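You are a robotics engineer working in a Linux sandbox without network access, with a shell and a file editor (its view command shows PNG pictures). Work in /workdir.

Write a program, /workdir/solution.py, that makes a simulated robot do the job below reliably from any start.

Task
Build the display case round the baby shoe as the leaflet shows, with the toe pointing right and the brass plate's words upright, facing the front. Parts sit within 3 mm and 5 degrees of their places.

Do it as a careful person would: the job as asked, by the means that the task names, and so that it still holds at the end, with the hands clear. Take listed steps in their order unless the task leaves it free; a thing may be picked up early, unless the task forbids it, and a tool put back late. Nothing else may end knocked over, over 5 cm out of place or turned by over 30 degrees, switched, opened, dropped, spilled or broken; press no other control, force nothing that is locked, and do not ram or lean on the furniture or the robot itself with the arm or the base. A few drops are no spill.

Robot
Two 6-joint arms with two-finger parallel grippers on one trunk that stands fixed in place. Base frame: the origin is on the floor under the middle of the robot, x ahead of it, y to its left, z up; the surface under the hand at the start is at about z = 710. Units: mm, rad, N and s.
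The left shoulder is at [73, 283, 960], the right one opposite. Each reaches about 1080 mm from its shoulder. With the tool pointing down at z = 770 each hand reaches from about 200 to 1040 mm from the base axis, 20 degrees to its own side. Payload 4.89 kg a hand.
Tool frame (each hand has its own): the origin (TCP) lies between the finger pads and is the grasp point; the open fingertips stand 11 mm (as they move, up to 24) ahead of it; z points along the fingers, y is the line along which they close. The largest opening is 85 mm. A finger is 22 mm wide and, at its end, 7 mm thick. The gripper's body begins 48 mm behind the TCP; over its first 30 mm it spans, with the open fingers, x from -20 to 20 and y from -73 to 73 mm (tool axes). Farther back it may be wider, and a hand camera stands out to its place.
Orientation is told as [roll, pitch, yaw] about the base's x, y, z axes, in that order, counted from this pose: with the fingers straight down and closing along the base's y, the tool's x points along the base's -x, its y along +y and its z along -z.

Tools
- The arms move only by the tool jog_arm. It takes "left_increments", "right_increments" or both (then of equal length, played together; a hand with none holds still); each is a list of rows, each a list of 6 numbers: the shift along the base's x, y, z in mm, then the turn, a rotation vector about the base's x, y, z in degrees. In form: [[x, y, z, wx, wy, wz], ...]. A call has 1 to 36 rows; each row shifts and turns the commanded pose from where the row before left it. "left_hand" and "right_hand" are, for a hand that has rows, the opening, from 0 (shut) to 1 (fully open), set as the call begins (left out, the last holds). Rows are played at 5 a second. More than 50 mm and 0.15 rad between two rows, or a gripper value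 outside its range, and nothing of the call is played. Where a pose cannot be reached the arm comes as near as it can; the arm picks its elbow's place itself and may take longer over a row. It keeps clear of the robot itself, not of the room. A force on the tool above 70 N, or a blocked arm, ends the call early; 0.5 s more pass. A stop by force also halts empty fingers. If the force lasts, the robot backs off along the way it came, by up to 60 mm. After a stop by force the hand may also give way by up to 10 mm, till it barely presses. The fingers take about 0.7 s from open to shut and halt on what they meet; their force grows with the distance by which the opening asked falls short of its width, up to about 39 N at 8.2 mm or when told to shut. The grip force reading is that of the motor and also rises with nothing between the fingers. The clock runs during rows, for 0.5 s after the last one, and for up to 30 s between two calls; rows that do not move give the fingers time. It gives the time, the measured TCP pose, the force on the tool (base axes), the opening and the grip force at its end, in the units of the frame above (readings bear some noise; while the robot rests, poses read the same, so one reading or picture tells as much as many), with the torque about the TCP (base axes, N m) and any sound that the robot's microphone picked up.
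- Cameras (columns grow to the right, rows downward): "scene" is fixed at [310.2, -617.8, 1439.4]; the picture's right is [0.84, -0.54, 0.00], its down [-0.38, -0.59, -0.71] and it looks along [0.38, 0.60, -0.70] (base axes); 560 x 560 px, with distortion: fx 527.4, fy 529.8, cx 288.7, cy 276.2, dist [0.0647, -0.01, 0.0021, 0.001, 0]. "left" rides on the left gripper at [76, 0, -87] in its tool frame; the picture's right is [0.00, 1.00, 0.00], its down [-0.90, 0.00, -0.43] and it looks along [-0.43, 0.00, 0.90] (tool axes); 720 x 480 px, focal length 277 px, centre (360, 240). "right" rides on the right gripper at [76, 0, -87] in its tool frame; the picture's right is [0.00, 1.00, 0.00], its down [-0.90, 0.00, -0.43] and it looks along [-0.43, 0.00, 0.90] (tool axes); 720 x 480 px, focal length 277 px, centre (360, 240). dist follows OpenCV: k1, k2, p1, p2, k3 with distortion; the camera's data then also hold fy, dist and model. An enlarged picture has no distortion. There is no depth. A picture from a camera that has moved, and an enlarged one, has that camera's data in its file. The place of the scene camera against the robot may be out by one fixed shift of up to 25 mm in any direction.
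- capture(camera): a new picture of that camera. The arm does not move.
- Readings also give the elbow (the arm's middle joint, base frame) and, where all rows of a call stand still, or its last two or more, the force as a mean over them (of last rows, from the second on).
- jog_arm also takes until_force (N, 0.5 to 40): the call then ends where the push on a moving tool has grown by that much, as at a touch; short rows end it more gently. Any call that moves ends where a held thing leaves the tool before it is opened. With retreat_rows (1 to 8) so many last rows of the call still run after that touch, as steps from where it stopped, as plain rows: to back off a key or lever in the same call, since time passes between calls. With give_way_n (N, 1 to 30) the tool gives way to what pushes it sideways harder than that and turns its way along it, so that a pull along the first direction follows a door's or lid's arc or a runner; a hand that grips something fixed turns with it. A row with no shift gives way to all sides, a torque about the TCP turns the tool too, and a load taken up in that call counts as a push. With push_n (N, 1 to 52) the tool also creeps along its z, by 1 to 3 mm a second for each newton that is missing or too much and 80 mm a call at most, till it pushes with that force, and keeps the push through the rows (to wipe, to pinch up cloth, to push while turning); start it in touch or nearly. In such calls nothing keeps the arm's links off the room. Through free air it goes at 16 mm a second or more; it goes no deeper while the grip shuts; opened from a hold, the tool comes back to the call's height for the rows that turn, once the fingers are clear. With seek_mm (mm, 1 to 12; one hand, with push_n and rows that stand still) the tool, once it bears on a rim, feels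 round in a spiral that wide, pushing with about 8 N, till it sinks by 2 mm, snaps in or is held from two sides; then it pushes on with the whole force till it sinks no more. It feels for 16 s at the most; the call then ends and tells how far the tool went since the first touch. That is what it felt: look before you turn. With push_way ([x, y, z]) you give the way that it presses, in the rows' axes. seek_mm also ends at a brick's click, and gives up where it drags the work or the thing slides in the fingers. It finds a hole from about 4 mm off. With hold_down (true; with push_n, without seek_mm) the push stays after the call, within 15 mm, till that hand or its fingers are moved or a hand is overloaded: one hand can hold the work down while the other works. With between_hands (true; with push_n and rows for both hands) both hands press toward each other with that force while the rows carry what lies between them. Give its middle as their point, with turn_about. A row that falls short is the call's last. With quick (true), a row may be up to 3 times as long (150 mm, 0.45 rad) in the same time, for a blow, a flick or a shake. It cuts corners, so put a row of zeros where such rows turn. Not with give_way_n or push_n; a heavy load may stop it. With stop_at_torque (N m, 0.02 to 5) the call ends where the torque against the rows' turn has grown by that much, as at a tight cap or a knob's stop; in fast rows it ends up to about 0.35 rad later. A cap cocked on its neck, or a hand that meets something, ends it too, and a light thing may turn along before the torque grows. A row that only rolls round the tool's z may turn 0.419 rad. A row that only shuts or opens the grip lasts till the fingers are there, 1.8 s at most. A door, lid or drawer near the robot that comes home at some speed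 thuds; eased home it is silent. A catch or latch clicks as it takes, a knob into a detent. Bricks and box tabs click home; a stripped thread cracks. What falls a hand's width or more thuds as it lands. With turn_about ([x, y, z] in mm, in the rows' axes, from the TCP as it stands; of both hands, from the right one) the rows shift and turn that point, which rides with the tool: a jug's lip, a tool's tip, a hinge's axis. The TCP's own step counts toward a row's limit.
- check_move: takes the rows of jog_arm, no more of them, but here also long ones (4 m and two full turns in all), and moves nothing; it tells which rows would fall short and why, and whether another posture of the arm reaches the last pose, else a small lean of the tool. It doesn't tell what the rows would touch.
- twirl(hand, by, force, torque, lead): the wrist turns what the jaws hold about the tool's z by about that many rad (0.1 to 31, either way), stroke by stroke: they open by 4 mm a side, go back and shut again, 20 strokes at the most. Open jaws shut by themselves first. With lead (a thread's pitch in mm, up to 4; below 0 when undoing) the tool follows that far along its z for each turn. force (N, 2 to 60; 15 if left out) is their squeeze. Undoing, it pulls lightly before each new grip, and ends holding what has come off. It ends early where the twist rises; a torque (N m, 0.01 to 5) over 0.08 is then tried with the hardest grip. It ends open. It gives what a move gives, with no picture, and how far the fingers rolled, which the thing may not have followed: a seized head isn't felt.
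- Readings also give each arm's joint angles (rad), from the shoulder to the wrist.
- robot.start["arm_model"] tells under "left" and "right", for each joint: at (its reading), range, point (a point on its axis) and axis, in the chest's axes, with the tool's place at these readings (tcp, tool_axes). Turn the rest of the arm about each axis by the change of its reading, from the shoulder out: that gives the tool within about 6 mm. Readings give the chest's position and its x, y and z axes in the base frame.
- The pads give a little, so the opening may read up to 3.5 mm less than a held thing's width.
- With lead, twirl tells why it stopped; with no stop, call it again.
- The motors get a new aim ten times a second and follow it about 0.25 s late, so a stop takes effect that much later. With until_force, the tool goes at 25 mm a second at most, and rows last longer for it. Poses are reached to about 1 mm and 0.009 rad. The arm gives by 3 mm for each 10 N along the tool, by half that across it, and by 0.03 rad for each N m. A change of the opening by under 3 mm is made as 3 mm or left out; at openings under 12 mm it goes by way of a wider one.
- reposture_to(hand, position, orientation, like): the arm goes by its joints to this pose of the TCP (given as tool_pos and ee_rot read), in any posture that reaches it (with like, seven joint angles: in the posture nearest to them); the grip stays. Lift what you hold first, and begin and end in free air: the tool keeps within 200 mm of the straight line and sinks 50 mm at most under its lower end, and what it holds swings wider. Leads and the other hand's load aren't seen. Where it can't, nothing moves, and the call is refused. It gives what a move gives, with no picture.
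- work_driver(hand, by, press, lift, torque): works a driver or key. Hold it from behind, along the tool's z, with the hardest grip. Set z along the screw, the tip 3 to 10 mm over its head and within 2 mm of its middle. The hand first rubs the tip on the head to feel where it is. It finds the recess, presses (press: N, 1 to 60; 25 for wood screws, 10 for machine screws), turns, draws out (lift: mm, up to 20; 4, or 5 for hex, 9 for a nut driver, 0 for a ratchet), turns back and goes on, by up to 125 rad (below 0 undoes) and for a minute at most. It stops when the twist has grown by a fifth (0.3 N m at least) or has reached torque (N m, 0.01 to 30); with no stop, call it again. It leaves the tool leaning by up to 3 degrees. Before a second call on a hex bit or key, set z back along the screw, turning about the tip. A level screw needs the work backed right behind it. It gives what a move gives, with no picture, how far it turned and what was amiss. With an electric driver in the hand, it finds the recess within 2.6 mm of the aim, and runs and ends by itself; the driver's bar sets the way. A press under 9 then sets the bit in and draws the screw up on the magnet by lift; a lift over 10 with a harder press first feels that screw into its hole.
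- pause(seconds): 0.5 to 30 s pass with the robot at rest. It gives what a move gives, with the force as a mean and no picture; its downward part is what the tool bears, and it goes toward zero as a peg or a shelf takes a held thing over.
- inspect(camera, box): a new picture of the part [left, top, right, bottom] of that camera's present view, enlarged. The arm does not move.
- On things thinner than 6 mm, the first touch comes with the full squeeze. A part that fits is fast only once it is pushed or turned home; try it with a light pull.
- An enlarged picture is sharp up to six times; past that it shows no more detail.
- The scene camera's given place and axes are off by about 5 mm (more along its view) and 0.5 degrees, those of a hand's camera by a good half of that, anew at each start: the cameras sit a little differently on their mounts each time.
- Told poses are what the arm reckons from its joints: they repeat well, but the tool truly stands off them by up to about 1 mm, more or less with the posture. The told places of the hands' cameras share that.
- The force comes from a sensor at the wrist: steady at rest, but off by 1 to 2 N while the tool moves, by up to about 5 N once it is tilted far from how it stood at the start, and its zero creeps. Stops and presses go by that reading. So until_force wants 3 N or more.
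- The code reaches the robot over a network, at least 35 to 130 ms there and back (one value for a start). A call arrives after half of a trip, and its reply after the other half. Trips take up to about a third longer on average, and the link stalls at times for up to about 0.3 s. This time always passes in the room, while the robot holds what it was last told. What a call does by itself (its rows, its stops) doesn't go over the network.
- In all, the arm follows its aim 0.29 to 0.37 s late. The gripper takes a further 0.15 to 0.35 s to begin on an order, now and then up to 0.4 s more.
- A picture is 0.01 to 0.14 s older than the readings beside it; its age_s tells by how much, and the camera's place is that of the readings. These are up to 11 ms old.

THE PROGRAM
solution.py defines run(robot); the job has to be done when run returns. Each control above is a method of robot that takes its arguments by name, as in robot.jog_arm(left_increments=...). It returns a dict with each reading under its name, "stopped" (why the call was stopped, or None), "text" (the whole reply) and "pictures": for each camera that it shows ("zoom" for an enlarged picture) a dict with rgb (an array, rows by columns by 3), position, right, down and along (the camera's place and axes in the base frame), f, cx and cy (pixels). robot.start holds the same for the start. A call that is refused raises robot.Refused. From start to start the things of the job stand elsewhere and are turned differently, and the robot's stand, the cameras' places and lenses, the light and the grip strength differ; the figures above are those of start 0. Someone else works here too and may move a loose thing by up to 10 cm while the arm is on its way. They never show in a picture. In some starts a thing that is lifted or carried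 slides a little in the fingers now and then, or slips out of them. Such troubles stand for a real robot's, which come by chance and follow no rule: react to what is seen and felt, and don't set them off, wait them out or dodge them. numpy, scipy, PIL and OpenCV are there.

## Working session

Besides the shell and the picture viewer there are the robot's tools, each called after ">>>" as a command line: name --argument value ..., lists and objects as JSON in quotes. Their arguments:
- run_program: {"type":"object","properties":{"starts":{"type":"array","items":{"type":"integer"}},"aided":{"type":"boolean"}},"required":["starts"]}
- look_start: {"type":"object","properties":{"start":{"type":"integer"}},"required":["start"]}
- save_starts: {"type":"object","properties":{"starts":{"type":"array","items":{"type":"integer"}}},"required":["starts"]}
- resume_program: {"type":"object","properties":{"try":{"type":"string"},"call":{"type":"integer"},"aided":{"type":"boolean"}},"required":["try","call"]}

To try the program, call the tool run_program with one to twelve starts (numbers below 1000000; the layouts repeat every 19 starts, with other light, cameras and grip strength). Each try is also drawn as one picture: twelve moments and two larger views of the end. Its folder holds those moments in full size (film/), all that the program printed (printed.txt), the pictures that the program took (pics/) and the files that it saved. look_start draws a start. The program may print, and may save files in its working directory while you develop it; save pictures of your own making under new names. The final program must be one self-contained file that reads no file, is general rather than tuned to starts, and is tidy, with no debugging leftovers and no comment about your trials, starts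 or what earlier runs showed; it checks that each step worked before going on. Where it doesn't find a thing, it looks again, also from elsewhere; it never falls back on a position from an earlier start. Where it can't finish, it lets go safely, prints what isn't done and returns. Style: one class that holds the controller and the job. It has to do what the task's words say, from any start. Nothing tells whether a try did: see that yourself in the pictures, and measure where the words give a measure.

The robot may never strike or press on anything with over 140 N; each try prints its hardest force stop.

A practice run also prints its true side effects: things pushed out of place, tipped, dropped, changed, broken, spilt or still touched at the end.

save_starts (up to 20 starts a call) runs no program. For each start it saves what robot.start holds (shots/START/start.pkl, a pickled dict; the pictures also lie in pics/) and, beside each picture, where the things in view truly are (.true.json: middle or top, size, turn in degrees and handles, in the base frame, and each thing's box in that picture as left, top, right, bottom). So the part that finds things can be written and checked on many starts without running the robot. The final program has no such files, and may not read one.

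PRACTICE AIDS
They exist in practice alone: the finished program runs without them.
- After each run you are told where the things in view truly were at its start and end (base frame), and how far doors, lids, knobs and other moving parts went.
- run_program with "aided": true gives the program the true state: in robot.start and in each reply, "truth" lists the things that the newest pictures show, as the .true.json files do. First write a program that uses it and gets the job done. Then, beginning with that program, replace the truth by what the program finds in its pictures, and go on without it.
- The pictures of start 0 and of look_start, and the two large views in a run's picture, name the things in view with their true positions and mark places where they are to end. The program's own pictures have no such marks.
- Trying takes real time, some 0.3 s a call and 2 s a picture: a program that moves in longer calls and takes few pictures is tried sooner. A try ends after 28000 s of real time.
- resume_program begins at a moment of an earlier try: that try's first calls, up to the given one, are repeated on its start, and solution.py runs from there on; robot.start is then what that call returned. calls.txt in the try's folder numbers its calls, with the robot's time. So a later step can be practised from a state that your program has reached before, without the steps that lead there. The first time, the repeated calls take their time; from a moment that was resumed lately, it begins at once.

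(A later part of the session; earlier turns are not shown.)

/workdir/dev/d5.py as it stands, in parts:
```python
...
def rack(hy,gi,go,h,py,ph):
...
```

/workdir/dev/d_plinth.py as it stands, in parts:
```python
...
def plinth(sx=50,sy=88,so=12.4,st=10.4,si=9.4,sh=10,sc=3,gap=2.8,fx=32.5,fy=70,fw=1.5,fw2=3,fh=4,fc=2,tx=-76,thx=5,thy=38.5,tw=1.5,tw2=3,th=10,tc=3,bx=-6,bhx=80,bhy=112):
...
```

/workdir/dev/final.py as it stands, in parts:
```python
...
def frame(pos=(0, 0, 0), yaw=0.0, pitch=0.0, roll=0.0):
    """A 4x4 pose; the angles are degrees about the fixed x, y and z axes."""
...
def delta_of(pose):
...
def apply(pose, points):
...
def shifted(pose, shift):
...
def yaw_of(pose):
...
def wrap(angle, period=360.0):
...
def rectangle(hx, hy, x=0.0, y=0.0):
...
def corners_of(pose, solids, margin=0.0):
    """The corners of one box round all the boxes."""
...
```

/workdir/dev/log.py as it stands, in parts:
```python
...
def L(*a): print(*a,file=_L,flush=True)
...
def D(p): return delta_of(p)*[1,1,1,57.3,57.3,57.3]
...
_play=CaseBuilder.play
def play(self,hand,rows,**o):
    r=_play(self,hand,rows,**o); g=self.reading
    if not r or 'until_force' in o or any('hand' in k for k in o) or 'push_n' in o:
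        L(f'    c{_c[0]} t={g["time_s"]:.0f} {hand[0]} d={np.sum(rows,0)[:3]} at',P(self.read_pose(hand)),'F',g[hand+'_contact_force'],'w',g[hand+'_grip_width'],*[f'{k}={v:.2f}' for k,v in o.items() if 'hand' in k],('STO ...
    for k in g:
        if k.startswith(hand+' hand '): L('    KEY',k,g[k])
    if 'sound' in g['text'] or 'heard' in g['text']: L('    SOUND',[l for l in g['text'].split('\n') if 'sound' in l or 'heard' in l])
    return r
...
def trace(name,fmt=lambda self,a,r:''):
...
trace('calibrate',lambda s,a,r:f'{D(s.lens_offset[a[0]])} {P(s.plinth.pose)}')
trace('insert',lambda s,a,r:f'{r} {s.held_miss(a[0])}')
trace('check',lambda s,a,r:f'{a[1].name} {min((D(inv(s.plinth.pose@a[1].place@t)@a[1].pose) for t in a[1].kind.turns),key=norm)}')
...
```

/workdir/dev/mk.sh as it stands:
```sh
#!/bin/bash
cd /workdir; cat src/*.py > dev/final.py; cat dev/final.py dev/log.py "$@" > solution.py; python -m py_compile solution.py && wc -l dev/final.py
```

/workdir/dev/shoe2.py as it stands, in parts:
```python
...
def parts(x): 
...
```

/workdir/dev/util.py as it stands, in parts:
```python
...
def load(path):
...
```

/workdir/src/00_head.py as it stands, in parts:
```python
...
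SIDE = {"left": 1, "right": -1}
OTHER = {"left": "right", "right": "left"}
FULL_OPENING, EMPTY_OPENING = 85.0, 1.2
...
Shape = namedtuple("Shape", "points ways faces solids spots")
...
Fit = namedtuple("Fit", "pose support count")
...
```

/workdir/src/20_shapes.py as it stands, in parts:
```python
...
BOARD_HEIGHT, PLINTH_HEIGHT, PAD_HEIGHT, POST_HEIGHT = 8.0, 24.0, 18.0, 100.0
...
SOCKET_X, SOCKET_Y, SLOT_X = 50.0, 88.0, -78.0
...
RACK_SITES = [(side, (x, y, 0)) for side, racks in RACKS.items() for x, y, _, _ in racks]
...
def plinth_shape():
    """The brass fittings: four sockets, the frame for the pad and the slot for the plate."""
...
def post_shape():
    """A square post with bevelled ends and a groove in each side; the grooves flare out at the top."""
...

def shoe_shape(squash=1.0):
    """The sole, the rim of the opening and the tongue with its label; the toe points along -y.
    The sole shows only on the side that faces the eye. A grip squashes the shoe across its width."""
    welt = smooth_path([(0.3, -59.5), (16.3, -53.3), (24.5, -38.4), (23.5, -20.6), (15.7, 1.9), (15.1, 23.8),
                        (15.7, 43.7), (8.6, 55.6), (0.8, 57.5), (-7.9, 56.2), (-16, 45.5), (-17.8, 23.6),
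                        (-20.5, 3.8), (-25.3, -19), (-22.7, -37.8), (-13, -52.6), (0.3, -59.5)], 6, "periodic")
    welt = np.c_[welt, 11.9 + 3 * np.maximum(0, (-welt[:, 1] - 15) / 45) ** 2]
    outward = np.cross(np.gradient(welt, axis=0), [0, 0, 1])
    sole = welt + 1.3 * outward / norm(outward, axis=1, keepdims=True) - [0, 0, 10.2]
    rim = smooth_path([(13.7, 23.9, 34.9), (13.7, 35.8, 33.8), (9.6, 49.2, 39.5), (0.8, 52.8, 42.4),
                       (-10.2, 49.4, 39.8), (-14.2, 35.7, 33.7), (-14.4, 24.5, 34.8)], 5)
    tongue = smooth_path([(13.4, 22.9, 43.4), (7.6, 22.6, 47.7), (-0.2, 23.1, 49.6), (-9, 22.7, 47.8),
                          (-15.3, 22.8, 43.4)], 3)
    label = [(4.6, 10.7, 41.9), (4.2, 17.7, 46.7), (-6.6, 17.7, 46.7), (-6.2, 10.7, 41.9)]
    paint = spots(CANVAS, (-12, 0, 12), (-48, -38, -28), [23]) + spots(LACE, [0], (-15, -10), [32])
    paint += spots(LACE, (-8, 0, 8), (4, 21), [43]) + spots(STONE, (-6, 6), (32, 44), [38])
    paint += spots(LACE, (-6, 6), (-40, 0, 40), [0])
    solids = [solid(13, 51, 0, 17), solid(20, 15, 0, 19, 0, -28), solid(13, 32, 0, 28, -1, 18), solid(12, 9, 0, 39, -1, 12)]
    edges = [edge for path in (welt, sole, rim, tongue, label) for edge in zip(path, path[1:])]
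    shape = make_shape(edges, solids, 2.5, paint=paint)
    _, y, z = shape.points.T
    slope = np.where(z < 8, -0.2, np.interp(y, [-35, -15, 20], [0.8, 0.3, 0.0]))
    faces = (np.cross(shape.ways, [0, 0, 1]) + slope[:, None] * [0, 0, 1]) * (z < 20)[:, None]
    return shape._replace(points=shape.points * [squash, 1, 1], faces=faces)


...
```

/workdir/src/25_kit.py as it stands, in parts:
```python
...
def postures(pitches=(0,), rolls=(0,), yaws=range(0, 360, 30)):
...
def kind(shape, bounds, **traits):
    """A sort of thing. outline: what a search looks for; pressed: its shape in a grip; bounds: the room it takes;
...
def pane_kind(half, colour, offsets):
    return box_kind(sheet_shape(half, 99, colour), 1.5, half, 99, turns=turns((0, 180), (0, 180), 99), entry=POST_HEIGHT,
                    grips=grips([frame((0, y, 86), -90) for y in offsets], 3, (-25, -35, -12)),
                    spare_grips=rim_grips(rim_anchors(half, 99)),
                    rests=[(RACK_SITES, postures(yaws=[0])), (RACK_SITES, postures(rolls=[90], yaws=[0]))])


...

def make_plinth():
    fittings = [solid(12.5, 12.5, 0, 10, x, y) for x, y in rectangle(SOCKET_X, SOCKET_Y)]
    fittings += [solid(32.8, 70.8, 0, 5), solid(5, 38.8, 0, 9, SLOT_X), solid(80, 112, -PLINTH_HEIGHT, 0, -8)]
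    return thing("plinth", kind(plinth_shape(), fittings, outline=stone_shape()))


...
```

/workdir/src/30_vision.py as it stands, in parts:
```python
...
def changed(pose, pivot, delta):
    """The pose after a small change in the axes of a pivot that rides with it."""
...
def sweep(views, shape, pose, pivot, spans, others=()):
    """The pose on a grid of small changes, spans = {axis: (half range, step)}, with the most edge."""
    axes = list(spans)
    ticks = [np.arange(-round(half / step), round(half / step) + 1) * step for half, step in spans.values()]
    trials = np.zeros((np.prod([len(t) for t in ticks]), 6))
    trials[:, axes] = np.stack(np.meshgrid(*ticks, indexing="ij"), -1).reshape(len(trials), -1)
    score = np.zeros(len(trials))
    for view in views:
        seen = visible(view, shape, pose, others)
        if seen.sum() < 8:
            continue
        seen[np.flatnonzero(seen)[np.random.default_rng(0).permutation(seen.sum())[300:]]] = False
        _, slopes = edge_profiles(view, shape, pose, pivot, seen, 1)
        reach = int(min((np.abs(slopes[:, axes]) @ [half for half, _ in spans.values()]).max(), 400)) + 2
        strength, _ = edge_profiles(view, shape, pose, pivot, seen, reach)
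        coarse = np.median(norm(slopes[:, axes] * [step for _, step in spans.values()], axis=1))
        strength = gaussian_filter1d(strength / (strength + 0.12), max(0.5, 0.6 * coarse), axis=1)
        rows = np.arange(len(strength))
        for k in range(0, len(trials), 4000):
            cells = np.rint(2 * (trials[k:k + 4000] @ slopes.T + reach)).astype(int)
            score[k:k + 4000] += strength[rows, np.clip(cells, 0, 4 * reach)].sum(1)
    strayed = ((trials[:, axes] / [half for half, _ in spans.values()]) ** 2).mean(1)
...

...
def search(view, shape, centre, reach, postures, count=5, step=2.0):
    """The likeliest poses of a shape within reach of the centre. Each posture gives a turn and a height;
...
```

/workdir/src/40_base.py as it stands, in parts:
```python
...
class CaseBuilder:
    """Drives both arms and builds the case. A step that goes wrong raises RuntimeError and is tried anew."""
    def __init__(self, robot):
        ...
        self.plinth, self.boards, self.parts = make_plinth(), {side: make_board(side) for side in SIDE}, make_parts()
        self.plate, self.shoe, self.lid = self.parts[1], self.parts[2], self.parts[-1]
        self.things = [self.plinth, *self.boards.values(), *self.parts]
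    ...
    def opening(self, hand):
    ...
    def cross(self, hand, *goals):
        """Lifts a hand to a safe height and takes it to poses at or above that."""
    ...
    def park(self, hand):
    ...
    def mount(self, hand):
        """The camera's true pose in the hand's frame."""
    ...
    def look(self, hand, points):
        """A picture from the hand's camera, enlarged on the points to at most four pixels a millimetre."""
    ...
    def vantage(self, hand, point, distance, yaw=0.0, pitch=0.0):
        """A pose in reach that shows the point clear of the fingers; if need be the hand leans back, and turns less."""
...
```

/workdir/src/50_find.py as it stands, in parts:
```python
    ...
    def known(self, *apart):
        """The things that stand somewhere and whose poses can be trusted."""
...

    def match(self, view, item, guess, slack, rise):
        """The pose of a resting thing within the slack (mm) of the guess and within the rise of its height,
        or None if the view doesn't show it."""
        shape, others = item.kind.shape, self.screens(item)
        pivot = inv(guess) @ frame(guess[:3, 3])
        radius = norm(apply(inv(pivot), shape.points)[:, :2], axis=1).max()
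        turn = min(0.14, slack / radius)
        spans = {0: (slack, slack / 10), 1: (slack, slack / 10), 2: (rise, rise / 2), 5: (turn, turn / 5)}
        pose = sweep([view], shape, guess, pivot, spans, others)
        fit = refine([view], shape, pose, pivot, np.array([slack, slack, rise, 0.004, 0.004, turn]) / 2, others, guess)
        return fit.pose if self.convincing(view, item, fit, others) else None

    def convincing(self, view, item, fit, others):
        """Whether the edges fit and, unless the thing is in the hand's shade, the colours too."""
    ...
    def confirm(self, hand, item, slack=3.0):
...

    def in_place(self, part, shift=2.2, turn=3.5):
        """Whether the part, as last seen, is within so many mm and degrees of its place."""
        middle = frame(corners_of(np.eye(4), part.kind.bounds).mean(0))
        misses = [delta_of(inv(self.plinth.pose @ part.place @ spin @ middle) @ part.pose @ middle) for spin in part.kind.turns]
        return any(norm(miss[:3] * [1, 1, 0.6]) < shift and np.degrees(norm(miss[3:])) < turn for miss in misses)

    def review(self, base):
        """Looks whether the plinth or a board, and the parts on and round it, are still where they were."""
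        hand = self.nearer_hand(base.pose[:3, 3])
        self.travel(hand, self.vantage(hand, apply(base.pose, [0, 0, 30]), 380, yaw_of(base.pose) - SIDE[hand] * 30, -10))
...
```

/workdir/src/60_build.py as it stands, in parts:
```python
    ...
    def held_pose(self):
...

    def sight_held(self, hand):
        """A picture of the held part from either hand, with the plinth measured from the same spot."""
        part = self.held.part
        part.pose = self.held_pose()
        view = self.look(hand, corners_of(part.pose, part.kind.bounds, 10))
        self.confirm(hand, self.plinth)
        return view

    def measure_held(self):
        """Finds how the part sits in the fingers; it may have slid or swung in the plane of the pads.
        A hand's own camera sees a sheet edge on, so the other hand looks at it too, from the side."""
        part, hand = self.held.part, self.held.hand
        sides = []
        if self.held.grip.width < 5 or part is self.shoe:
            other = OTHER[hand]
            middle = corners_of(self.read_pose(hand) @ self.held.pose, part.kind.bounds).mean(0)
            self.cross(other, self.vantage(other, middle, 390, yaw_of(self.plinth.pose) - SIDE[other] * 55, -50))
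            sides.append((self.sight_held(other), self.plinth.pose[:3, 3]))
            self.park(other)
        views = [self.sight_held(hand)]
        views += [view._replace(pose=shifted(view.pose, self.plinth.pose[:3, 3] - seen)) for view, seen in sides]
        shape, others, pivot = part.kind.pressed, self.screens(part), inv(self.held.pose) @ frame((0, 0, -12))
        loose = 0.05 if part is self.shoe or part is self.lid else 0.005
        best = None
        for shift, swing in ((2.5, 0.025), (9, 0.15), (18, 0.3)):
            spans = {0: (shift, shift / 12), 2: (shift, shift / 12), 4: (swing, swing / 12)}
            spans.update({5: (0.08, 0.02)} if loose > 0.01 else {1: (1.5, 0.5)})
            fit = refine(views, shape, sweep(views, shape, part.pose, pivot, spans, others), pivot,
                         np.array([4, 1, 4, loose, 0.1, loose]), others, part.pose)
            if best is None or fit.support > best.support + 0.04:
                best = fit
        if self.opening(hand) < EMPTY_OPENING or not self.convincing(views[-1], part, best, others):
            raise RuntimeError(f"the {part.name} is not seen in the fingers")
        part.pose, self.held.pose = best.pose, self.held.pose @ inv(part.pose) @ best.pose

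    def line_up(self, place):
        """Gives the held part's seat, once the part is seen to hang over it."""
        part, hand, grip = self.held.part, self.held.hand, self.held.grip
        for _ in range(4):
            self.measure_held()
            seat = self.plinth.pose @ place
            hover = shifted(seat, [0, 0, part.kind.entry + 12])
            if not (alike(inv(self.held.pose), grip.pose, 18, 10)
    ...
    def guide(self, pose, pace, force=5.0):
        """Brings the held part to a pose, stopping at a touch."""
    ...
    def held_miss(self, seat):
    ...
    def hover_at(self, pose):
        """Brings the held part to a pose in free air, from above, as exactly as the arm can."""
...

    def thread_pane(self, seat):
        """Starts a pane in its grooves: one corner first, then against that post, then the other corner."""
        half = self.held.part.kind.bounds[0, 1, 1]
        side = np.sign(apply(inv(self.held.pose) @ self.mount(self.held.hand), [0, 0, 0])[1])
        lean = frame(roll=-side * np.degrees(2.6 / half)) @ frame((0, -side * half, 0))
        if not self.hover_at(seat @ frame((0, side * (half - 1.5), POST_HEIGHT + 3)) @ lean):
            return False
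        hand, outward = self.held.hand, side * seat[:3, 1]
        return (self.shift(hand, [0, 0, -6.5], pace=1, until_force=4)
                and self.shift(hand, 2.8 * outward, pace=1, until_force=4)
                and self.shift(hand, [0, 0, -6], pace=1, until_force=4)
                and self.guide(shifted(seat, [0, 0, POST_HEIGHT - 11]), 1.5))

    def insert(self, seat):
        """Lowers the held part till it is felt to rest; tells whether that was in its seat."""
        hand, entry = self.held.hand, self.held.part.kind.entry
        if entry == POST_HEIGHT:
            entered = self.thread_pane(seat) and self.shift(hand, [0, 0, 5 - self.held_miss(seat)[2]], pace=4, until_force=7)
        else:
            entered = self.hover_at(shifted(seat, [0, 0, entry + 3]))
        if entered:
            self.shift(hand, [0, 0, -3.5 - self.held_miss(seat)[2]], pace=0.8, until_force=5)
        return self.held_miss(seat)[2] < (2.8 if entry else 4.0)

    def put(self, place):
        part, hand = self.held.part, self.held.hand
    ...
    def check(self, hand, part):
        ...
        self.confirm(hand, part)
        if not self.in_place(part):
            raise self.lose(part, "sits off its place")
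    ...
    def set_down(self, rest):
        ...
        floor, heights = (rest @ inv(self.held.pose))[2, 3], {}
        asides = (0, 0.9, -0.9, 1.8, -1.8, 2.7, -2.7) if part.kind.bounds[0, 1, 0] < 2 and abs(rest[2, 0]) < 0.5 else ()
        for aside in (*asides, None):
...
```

```bash
cd /workdir; cat src/10_geometry.py | grep -A1 "^def " | grep -v "^--" | cut -c1-150; sed -n 1,68p src/20_shapes.py; sed -n 108,165p src/20_shapes.py
```

```text
def frame(pos=(0, 0, 0), yaw=0.0, pitch=0.0, roll=0.0):
    """A 4x4 pose; the angles are degrees about the fixed x, y and z axes."""
def nudge(delta):
    """The pose of a shift (mm) and a rotation vector (rad)."""
def delta_of(pose):
    return np.r_[pose[:3, 3], Rotation.from_matrix(pose[:3, :3]).as_rotvec()]
def apply(pose, points):
    return np.asarray(points, float) @ pose[:3, :3].T + pose[:3, 3]
def shifted(pose, shift):
    pose = pose.copy()
def raised(pose, height):
    """The pose, lifted to the height if it is below it."""
def backed(pose, distance=40.0):
    """The pose of a hand, drawn back along the steepest way that lies in the plane of its pads."""
def alike(first, second, shift, turn):
    """Whether two poses are within so many mm and degrees of each other."""
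def between(start, end, pace):
    """Poses from one pose to another, at most the pace (mm) and 7.5 degrees apart."""
def yaw_of(pose):
    return np.degrees(np.arctan2(pose[1, 0], pose[0, 0]))
def tilt_of(pose):
    return np.degrees(np.arccos(np.clip(pose[2, 2], -1, 1)))
def wrap(angle, period=360.0):
    return (angle + period / 2) % period - period / 2
def path_edges(corners, z, closed=True):
    """The edges along a list of (x, y) corners at one height."""
def smooth_path(knots, steps, ends="natural"):
    return CubicSpline(np.arange(len(knots)), knots, bc_type=ends)(np.arange((len(knots) - 1) * steps + 1) / steps)
def rectangle(hx, hy, x=0.0, y=0.0):
    return [(x - hx, y - hy), (x + hx, y - hy), (x + hx, y + hy), (x - hx, y + hy)]
def uprights(corners, z0, z1):
    return [((x, y, z0), (x, y, z1)) for x, y in corners]
def solid(hx, hy, z0, z1, x=0.0, y=0.0):
    return (x - hx, y - hy, z0), (x + hx, y + hy, z1)
def corners_of(pose, solids, margin=0.0):
    """The corners of one box round all the boxes."""
def inside(points, bodies, margin):
    """Which points lie within the margin of any of the bodies, each given as (pose, boxes)."""
def gap(first, second):
    """The room between two bodies; negative where they overlap."""
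def block_edges(hx, hy, z0, z1, x=0.0, y=0.0):
    corners = rectangle(hx, hy, x, y)
def spots(colour, xs, ys, zs):
    """A grid of points that show a colour."""
def make_shape(edges, solids, spacing, fine=None, paint=()):
    """Sample points along the edges (short ones more finely), with the boxes that can hide them."""
# ---------------------------------------------------------------- the kit
# A part's frame has its origin in the middle of its underside, x from front to back and z up.
# The plinth's origin is the middle of the case, on top of the stone. Lengths are in mm.

BOARD_HEIGHT, PLINTH_HEIGHT, PAD_HEIGHT, POST_HEIGHT = 8.0, 24.0, 18.0, 100.0
LID_SKIRT, LID_REST = 6.0, 5.0
SOCKET_X, SOCKET_Y, SLOT_X = 50.0, 88.0, -78.0
SKIN = 0.04

# The kit comes on two boards, one by each hand: their racks (x, y, half length, height) and open places.
RACKS = {"left": ((25, 60, 30, 16), (25, -60, 30, 16), (75, 20, 53, 16), (125, 20, 53, 16)),
         "right": ((-115, -70, 25, 12),)}
RACK_SITES = [(side, (x, y, 0)) for side, racks in RACKS.items() for x, y, _, _ in racks]
OPEN_SITES = [("left", (-105, y, 0)) for y in (-55, 0, 55)] + [("right", (x, y, 0)) for x, y in ((-75, 45), (-45, -45))]
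LID_SITE = ("right", (80, 0, LID_REST))

# Colours as log(red / green) and log(green / blue).
STONE, BRASS, PLY, OAK, WALNUT = (0.01, 0.02), (0.25, 0.95), (0.11, 0.31), (0.29, 0.45), (0.3, 0.48)
FELT, CANVAS, LACE, GLASS, BLUE = (0.7, -0.06), (0.14, 0.84), (0.06, 0.12), (-0.1, 0.03), (-0.3, -0.22)


def plinth_shape():
    """The brass fittings: four sockets, the frame for the pad and the slot for the plate."""
    outer, mouth, inner, gap = 12.45, 10.53, 9.35, 2.8
    edges, solids = [], [solid(80, 112, -PLINTH_HEIGHT, 0, -8)]
    for sx, sy in rectangle(1, 1):
        def placed(corners):
            return [(sx * (SOCKET_X + x), sy * (SOCKET_Y + y)) for x, y in corners]
        for r, z in ((outer, 0), (outer, 9.9), (mouth, 9.9), (inner, 8.6), (inner, 0)):
            edges += path_edges(placed([(-r, gap), (-r, r), (r, r), (r, -r), (gap, -r)]), z, False)
            edges += path_edges(placed([(-r, -gap), (-r, -r), (-gap, -r)]), z, False)
        for r, top in ((mouth, 9.9), (inner, 8.6)):
            for wall in (((r, -outer), (outer, outer)), ((-outer, r), (outer, outer)),
                         ((-outer, gap), (-r, outer)), ((-outer, -outer), (-r, -gap)),
                         ((gap, -outer), (outer, -r)), ((-outer, -outer), (-gap, -r))):
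                ends = np.array(placed(wall))
                solids.append(((*ends.min(0), 0), (*ends.max(0), top)))
    for x, hx, hy, top in ((0, 32.78, 70.78, 4.9), (SLOT_X, 5.05, 38.75, 8.9)):
        for inset, z in ((0, 0), (0, top), (1.63, top), (3.12, top - 1.6), (3.12, 0)):
            edges += path_edges(rectangle(hx - inset, hy - inset, x), z)
        for wall, z in ((1.63, top), (3.12, top - 1.6)):
            for side in (-1, 1):
                solids += [solid(wall / 2, hy, 0, z, x + side * (hx - wall / 2)),
                           solid(hx, wall / 2, 0, z, x, side * (hy - wall / 2))]
    paint = spots(STONE, (-75, -50, -20, 0, 20, 50), (-55, 55), [0]) + spots(STONE, (-75, -20, 20), (-95, 95), [0])
    return make_shape(edges, solids, 3.0, paint=paint)


def stone_shape():
    """The plinth as it shows from afar."""
    fittings = plinth_shape()
    edges = path_edges(rectangle(80, 112, -8), -1) + path_edges(rectangle(32, 70), 4)
    edges += path_edges(rectangle(5, 38, SLOT_X), 8)
    for x, y in rectangle(SOCKET_X, SOCKET_Y):
        edges += path_edges(rectangle(12, 12, x, y), 8)
    return make_shape(edges, fittings.solids[:1], 10.0, paint=fittings.spots)


def board_shape(side):
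    edges, rails = path_edges(rectangle(150, 120), 0), []
    for x, y, half, height in RACKS[side]:
        edges += path_edges(rectangle(8.1, half, x, y), height)
        rails += [solid(3, half, 0, height, x + offset, y) for offset in (-5.1, 5.1)]
    if side == LID_SITE[0]:
        rails += [solid(40, 5, 0, LID_REST + LID_SKIRT, LID_SITE[1][0], y) for y in (-60, 60)]
    paint = spots(PLY, (-140, -70, -10), (-105, -60, 0, 60, 105), [0]) + spots(PLY, (50, 100), (-112, 112), [0])
    return make_shape(edges, rails, 10.0, paint=paint)

    shape = make_shape(edges, solids, 2.5, paint=paint)
    _, y, z = shape.points.T
    slope = np.where(z < 8, -0.2, np.interp(y, [-35, -15, 20], [0.8, 0.3, 0.0]))
    faces = (np.cross(shape.ways, [0, 0, 1]) + slope[:, None] * [0, 0, 1]) * (z < 20)[:, None]
    return shape._replace(points=shape.points * [squash, 1, 1], faces=faces)


def pad_shape():
    edges = path_edges(rectangle(28.6, 66.6), 0.4) + path_edges(rectangle(28.6, 66.6), PAD_HEIGHT - 0.4)
    paint = spots(FELT, (-22, 0, 22), np.linspace(-60, 60, 5), (0, PAD_HEIGHT))
    return make_shape(edges + uprights(rectangle(28.6, 66.6), 1, PAD_HEIGHT - 1),
                      [solid(28.6, 66.6, 0.4, PAD_HEIGHT - 0.4)], 3.0, paint=paint)


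def sheet_shape(half, height, colour):
    """A sheet, 3 mm thick. Glass is clear but for its rim."""
    edges = block_edges(1.5, half, 0, height)
    paint = spots(colour, [0], np.linspace(-0.9, 0.9, 7) * half, [height])
    if colour == GLASS:
        rim = [solid(1.5, SKIN, 0, height, 0, y) for y in (-half, half)]
        return make_shape(edges, rim + [solid(1.5, half, z - SKIN, z + SKIN) for z in (0, height)], 3.0, 0.75, paint)
    paint += spots(colour, (-1.6, 1.6), np.linspace(-0.9, 0.9, 5) * half, (0.6 * height, 0.9 * height))
    return make_shape(edges, [solid(1.5, half, 0, height)], 3.0, 0.75, paint)


def lid_shape():
    """The lid has a skirt that reaches down round the posts, and a round knob."""
    ring = np.array([(np.cos(a), np.sin(a)) for a in np.arange(16) * np.pi / 8])
    edges = path_edges(rectangle(64.2, 101.9), 13.9) + path_edges(10 * ring, 37.1) + path_edges(12.1 * ring, 35.1)
    edges += [((x, -99.5, 0), (x, 99.5, 0)) for x in (-64.5, 64.5)] + [((-61.5, y, 0), (61.5, y, 0)) for y in (-102.5, 102.5)]
    paint = spots(OAK, (-55, -30, 30, 55), np.linspace(-92, 92, 5), [14])
    return make_shape(edges, [solid(64.2, 101.9, 0, 13.9), solid(8.4, 8.4, 13.9, 35)], 4.0, paint=paint)


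def fingertip_lead(opening):
    """How far the fingertips stand ahead of the grasp point."""
    return np.sqrt(57.5 ** 2 - (opening / 2 - 5.7) ** 2) - 33.0


@cache
def hand_solids(opening):
    """Boxes round the gripper, the camera's first. The hand's frame has z toward the wrist and
    y along the jaws' travel; the camera is on its -x side."""
    half, tip = opening / 2, -fingertip_lead(opening)
    solids = [solid(20, 18, 90, 128, -86), solid(20, 38, 60, 90), solid(38, 38, 85, 295), solid(12, 18, 85, 135, 47)]
    knuckles = np.linspace(half + 32, max(64 + half / 4, half + 32), 5)
    finger = [(11, half, half + 8, tip, tip + 20), (11.5, half, half + 14, tip + 20, tip + 38),
              (13.5, half, half + 22, tip + 38, tip + 45), (13.5, half, half + 32, tip + 45, tip + 60),
              (19.5, half, half + 14, tip + 40, 48), (19.5, min(half, 7), half + 14, 48, 85)]
    finger += [(11, half + 14, knuckles[k], tip + 46 + 8 * k, 95) for k in range(1, 5)]
    for (depth, inner, outer, z0, z1), side in product(finger, (-1, 1)):
        solids.append(solid(depth, (outer - inner) / 2, z0, z1, 0, side * (outer + inner) / 2))
    return np.array(solids, float)


def wrist_solids(side):
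    """Boxes round the two links behind the hand."""
    return np.array([solid(100, 44, -44, 44, -45), solid(44, 118, -44, 44, -WRIST_LINK, side * WRIST_OFFSET / 2)])
```

```bash
cd /workdir; cat > dev/ed.py <<'E'
def sub(path,old,new,count=1):
    p='/workdir/'+path; s=open(p).read(); assert s.count(old)>=1,(path,old[:60]); assert count!=1 or s.count(old)==1,('many',old[:60]); open(p,'w').write(s.replace(old,new))
def method(path,name,new):
    """replace a method or function by name"""
    import re
    p='/workdir/'+path; s=open(p).read()
    m=re.search(r'^( *)def '+name+r'\(',s,re.M); assert m,name
    ind=len(m[1]); lines=s[m.start():].split('\n'); k=1
    while k<len(lines) and (not lines[k].strip() or len(lines[k])-len(lines[k].lstrip())>ind): k+=1
    while not lines[k-1].strip(): k-=1
    open(p,'w').write(s[:m.start()]+new.strip('\n')+'\n'+'\n'.join(lines[k:]))
E
cd dev; python - <<'E'
from ed import *
sub('src/20_shapes.py','''def shoe_shape(''','''def guide_shape(mouth):
    """The edges of the plinth or of its posts round the corners at which a part enters its place."""
    pieces = [(plinth_shape(), (0, 0, 0))]
    if mouth[:, 2].max() > POST_HEIGHT / 2:
        pieces = [(post_shape(), (x, y, 0)) for x, y in rectangle(SOCKET_X, SOCKET_Y)]
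    moved = [shape._replace(points=shape.points + at, solids=shape.solids + at) for shape, at in pieces]
    whole = Shape(*map(np.concatenate, zip(*moved)))
    near = ((whole.points > mouth.min(0) - 25) & (whole.points < mouth.max(0) + 25)).all(1)
    return whole._replace(points=whole.points[near], ways=whole.ways[near], faces=whole.faces[near])


def shoe_shape(''')
sub('src/30_vision.py','score = np.zeros(len(trials))','score = np.full(len(trials), 1e-6)')
method('src/50_find.py','screens','''
    def screens(self, *items):
        """What may hide the items."""
        held = [self.held.part] if self.held and self.held.part is not items[0] else []
        return [(other.pose, other.kind.shape.solids) for other in self.known(*items) + held]
''')
method('src/50_find.py','match','''
    def match(self, view, item, guess, slack, rise):
        """The pose of a resting thing within the slack (mm) of the guess and within the rise of its height,
        or None if the view doesn't show it. A sheet may lean in its rack."""
        shape, others = item.kind.shape, self.screens(item)
        pivot = inv(guess) @ frame(guess[:3, 3], yaw_of(guess))
        radius = norm(apply(inv(pivot), shape.points)[:, :2], axis=1).max()
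        turn, lean = min(0.14, slack / radius), 0.08 if is_sheet(item) and not item.fitted else 0.004
        spans = {0: (slack, slack / 10), 1: (slack, slack / 10), 2: (rise, rise / 2), 4: (lean, 0.02), 5: (turn, turn / 5)}
        pose = sweep([view], shape, guess, pivot, spans, others)
        fit = refine([view], shape, pose, pivot, np.array([slack, slack, rise, 0.004, lean, turn]) / 2, others, guess)
        return fit.pose if self.convincing(view, item, fit, others) else None
''')
method('src/50_find.py','in_place','''
    def in_place(self, part, shift=2.2, turn=3.5):
        """Whether the part, as last seen, is within so many mm and degrees of its place.
        Heights are seen less well, and the ends of a pane are hidden in the grooves."""
        middle = frame(corners_of(np.eye(4), part.kind.bounds).mean(0))
        trust = [1, 0.3 if is_pane(part) else 1, 0.6]
        misses = [delta_of(inv(self.plinth.pose @ part.place @ spin @ middle) @ part.pose @ middle) for spin in part.kind.turns]
        return any(norm(miss[:3] * trust) < shift and np.degrees(norm(miss[3:])) < turn for miss in misses)
''')
sub('src/25_kit.py','''def make_plinth():''','''def is_sheet(item):
    return item.kind.bounds[0, 1, 0] - item.kind.bounds[0, 0, 0] < 4


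def is_pane(item):
    return item.kind.entry == POST_HEIGHT


def make_plinth():''')
sub('src/25_kit.py','rests=[(RACK_SITES, postures(yaws=[0])), (RACK_SITES, postures(rolls=[90], yaws=[0]))]','rests=[(RACK_SITES[:4], postures(yaws=[0])), (RACK_SITES[:4], postures(rolls=[90], yaws=[0]))]')
sub('src/40_base.py','self.plate, self.shoe, self.lid = self.parts[1], self.parts[2], self.parts[-1]','self.plate, self.shoe, self.posts, self.lid = self.parts[1], self.parts[2], self.parts[3:7], self.parts[-1]')
method('src/60_build.py','sight_held','''
    def sight_held(self, hand):
        """A picture of the held part from either hand, and the plinth's pose
        as the edges that will guide the part show it in that picture."""
        part = self.held.part
        part.pose = self.held_pose()
        self.confirm(hand, self.plinth)
        mouth = shifted(part.place, [0, 0, part.kind.entry])
        guides = guide_shape(apply(mouth, corners_of(np.eye(4), part.kind.bounds) * [1, 1, 0]))
        others = self.screens(self.plinth, *(self.posts if mouth[2, 3] > POST_HEIGHT / 2 else ()))
        view = self.look(hand, [*corners_of(part.pose, part.kind.bounds, 10), *apply(self.plinth.pose, guides.points)])
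        pose = sweep([view], guides, self.plinth.pose, mouth, {0: (1.6, 0.2), 1: (1.6, 0.2), 5: (0.009, 0.003)}, others)
        fit = refine([view], guides, pose, mouth, np.array([1, 1, 0.05, 1e-4, 1e-4, 0.003]), others, self.plinth.pose)
        if fit.count < 50:
            return view, self.plinth.pose
        if fit.support < 0.7:
            raise RuntimeError(f"the place of the {part.name} is not in order")
        return view, fit.pose
''')
method('src/60_build.py','measure_held','''
    def measure_held(self):
        """Finds how the part sits in the fingers; it may have slid or swung in the plane of the pads.
        A hand's own camera sees a sheet edge on, so the other hand looks at it too, from the side.
        Gives the pose of the plinth to aim by."""
        part, hand = self.held.part, self.held.hand
        sides = []
        if is_sheet(part) or part is self.shoe:
            other = OTHER[hand]
            middle = corners_of(self.held_pose(), part.kind.bounds).mean(0)
            self.cross(other, self.vantage(other, middle, 390, yaw_of(self.plinth.pose) - SIDE[other] * 55, -50))
            sides.append(self.sight_held(other))
            self.park(other)
        view, base = self.sight_held(hand)
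        views = [view] + [side._replace(pose=base @ inv(seen) @ side.pose) for side, seen in sides]
        shape, others, pivot = part.kind.pressed, self.screens(part), inv(self.held.pose) @ frame((0, 0, -12))
        loose = 0.05 if part is self.shoe or part is self.lid else 0.005
        best = Fit(part.pose, 0.0, 0)
        for shift, swing, swung in ((2.5, 0.025, 0), (9, 0.15, 0), *((18, 0.3, k / 3) for k in (0, 1, -1, 2, -2, 3, -3))):
            if swung and best.support > 0.65:
                break
            spans = {0: (shift, shift / 12), 2: (shift, shift / 12), 4: (swing, swing / 12)}
            spans.update({5: (0.08, 0.02)} if loose > 0.01 else {1: (1.5, 0.5)})
            guess = changed(part.pose, pivot, [0, 0, 0, 0, swung, 0])
            fit = refine(views, shape, sweep(views, shape, guess, pivot, spans, others), pivot,
                         np.array([4, 1, 4, loose, 0.1, loose]), others, guess)
            if fit.support > best.support + 0.04:
                best = fit
        if self.opening(hand) < EMPTY_OPENING or not self.convincing(views[-1], part, best, others):
            raise RuntimeError(f"the {part.name} is not seen in the fingers")
        part.pose, self.held.pose = best.pose, self.held.pose @ inv(part.pose) @ best.pose
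        return base
''')
sub('src/60_build.py','''            self.measure_held()
            seat = self.plinth.pose @ place
''','''            seat = self.measure_held() @ place
''')
method('src/60_build.py','thread_pane','''
    def thread_pane(self, seat):
        """Runs a pane down its grooves: one corner first, then against that post, then the other corner.
        It must hang free all the way, for a push on a corner would turn it in the fingers."""
        hand, half = self.held.hand, self.held.part.kind.bounds[0, 1, 1]
        side = np.sign(apply(inv(self.held.pose) @ self.mount(hand), [0, 0, 0])[1])
        lean = frame(roll=-side * np.degrees(2.6 / half)) @ frame((0, -side * half, 0))
        if not self.hover_at(seat @ frame((0, side * (half - 1.5), POST_HEIGHT + 3)) @ lean):
            return False
        limit = self.upthrust(hand) + 2.0
        for offset in ([0, 0, -6.5], 2.8 * side * seat[:3, 1], [0, 0, -6]):
            if not self.shift(hand, offset, pace=1, until_force=4) or self.upthrust(hand) > limit:
                return False
        return (self.guide(shifted(seat, [0, 0, POST_HEIGHT - 11]), 1.5, 4) and self.upthrust(hand) < limit
                and self.shift(hand, [0, 0, -10], pace=1.5, until_force=4) and self.upthrust(hand) < limit
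                and self.shift(hand, [0, 0, 14 - self.held_miss(seat)[2]], pace=3, until_force=5))
''')
method('src/60_build.py','insert','''
    def insert(self, seat):
        """Lowers the held part till it is felt to rest, and more firmly if it hangs on a bevel;
        tells whether it came to its seat."""
        part = self.held.part
        if self.thread_pane(seat) if is_pane(part) else self.hover_at(shifted(seat, [0, 0, part.kind.entry + 3])):
            for force in (5, 12)[:1 if is_pane(part) else 2]:
                self.shift(self.held.hand, [0, 0, -3.5 - self.held_miss(seat)[2]], pace=0.8, until_force=force)
                if self.held_miss(seat)[2] < 2.2:
                    break
        return self.held_miss(seat)[2] < (20 if is_pane(part) else 2.8 if part.kind.entry else 4.0)
''')
sub('src/60_build.py','part.kind.bounds[0, 1, 0] < 2 and abs','is_sheet(part) and abs')
sub('src/40_base.py','''    def play(self''','''    def upthrust(self, hand):
        return self.reading[f"{hand}_contact_force"][2]

    def play(self''')
sub('dev/log.py','''trace('insert',''','''_refine=refine; _last=[None]
def refine(*a,**k):
    _last[0]=_refine(*a,**k); return _last[0]
def TP(name):
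    """true pose of a thing's origin (tilt ignored)"""
    for t in _T:
        if t['name']==name: yield frame(t['centre'],t['yaw']+90),t['tilt']
_sh=CaseBuilder.sight_held
def sh(self,hand):
    try: v,p=_sh(self,hand); return v,p
    finally:
        f=_last[0]; m=shifted(self.held.part.place,[0,0,self.held.part.kind.entry]); L(f'  guides {hand[0]} s={f.support:.2f} n={f.count}',np.round(D(inv(self.plinth.pose@m)@f.pose@m),2)[[0,1,2,5]])
CaseBuilder.sight_held=sh
def true_miss(self,part,tag):
    if not _T: return
    self.robot.capture(camera='scene'); pl=[p for t in _T if 'plinth' in t['name'] for p,_ in TP(t['name'])]
    if not pl: return
    seat=pl[0]@frame((8,0,0))@part.place; c=corners_of(self.held_pose() if self.held else part.pose,part.kind.bounds).mean(0)
    t=min(_T,key=lambda t:norm(np.array(t.get('centre',[0,0,0]))-c)); d=D(inv(seat)@frame(t['centre'],t['yaw']+90))
    L('  TRUE',tag,t['name'],d[:3],'yaw %.1f'%wrap(d[5],90),'tilt',t['tilt'])
_ha=CaseBuilder.hover_at
def ha(self,pose):
    r=_ha(self,pose); L('  hover miss',self.held_miss(pose)); true_miss(self,self.held.part,'hover'); return r
CaseBuilder.hover_at=ha
_lg=CaseBuilder.let_go
def lg(self):
    p=self.held.part
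    if p is self.shoe: true_miss(self,p,'down')
    _lg(self); true_miss(self,p,'free')
CaseBuilder.let_go=lg
trace('insert',''')
E
./mk.sh; python -c "
import json;d=json.load(open('/workdir/shots/1/pics/000_scene.true.json'));print([t['name'] for t in (d['things'] if isinstance(d,dict) else d)])"
```

```text
1616 dev/final.py
['stone plinth', 'felt pad', 'baby shoe', 'corner post', 'corner post', 'corner post', 'corner post', 'back panel', 'long pane', 'short pane', 'short pane', 'case lid', 'brass plate', 'pane board', 'black tin lid', 'black polish tin']
```

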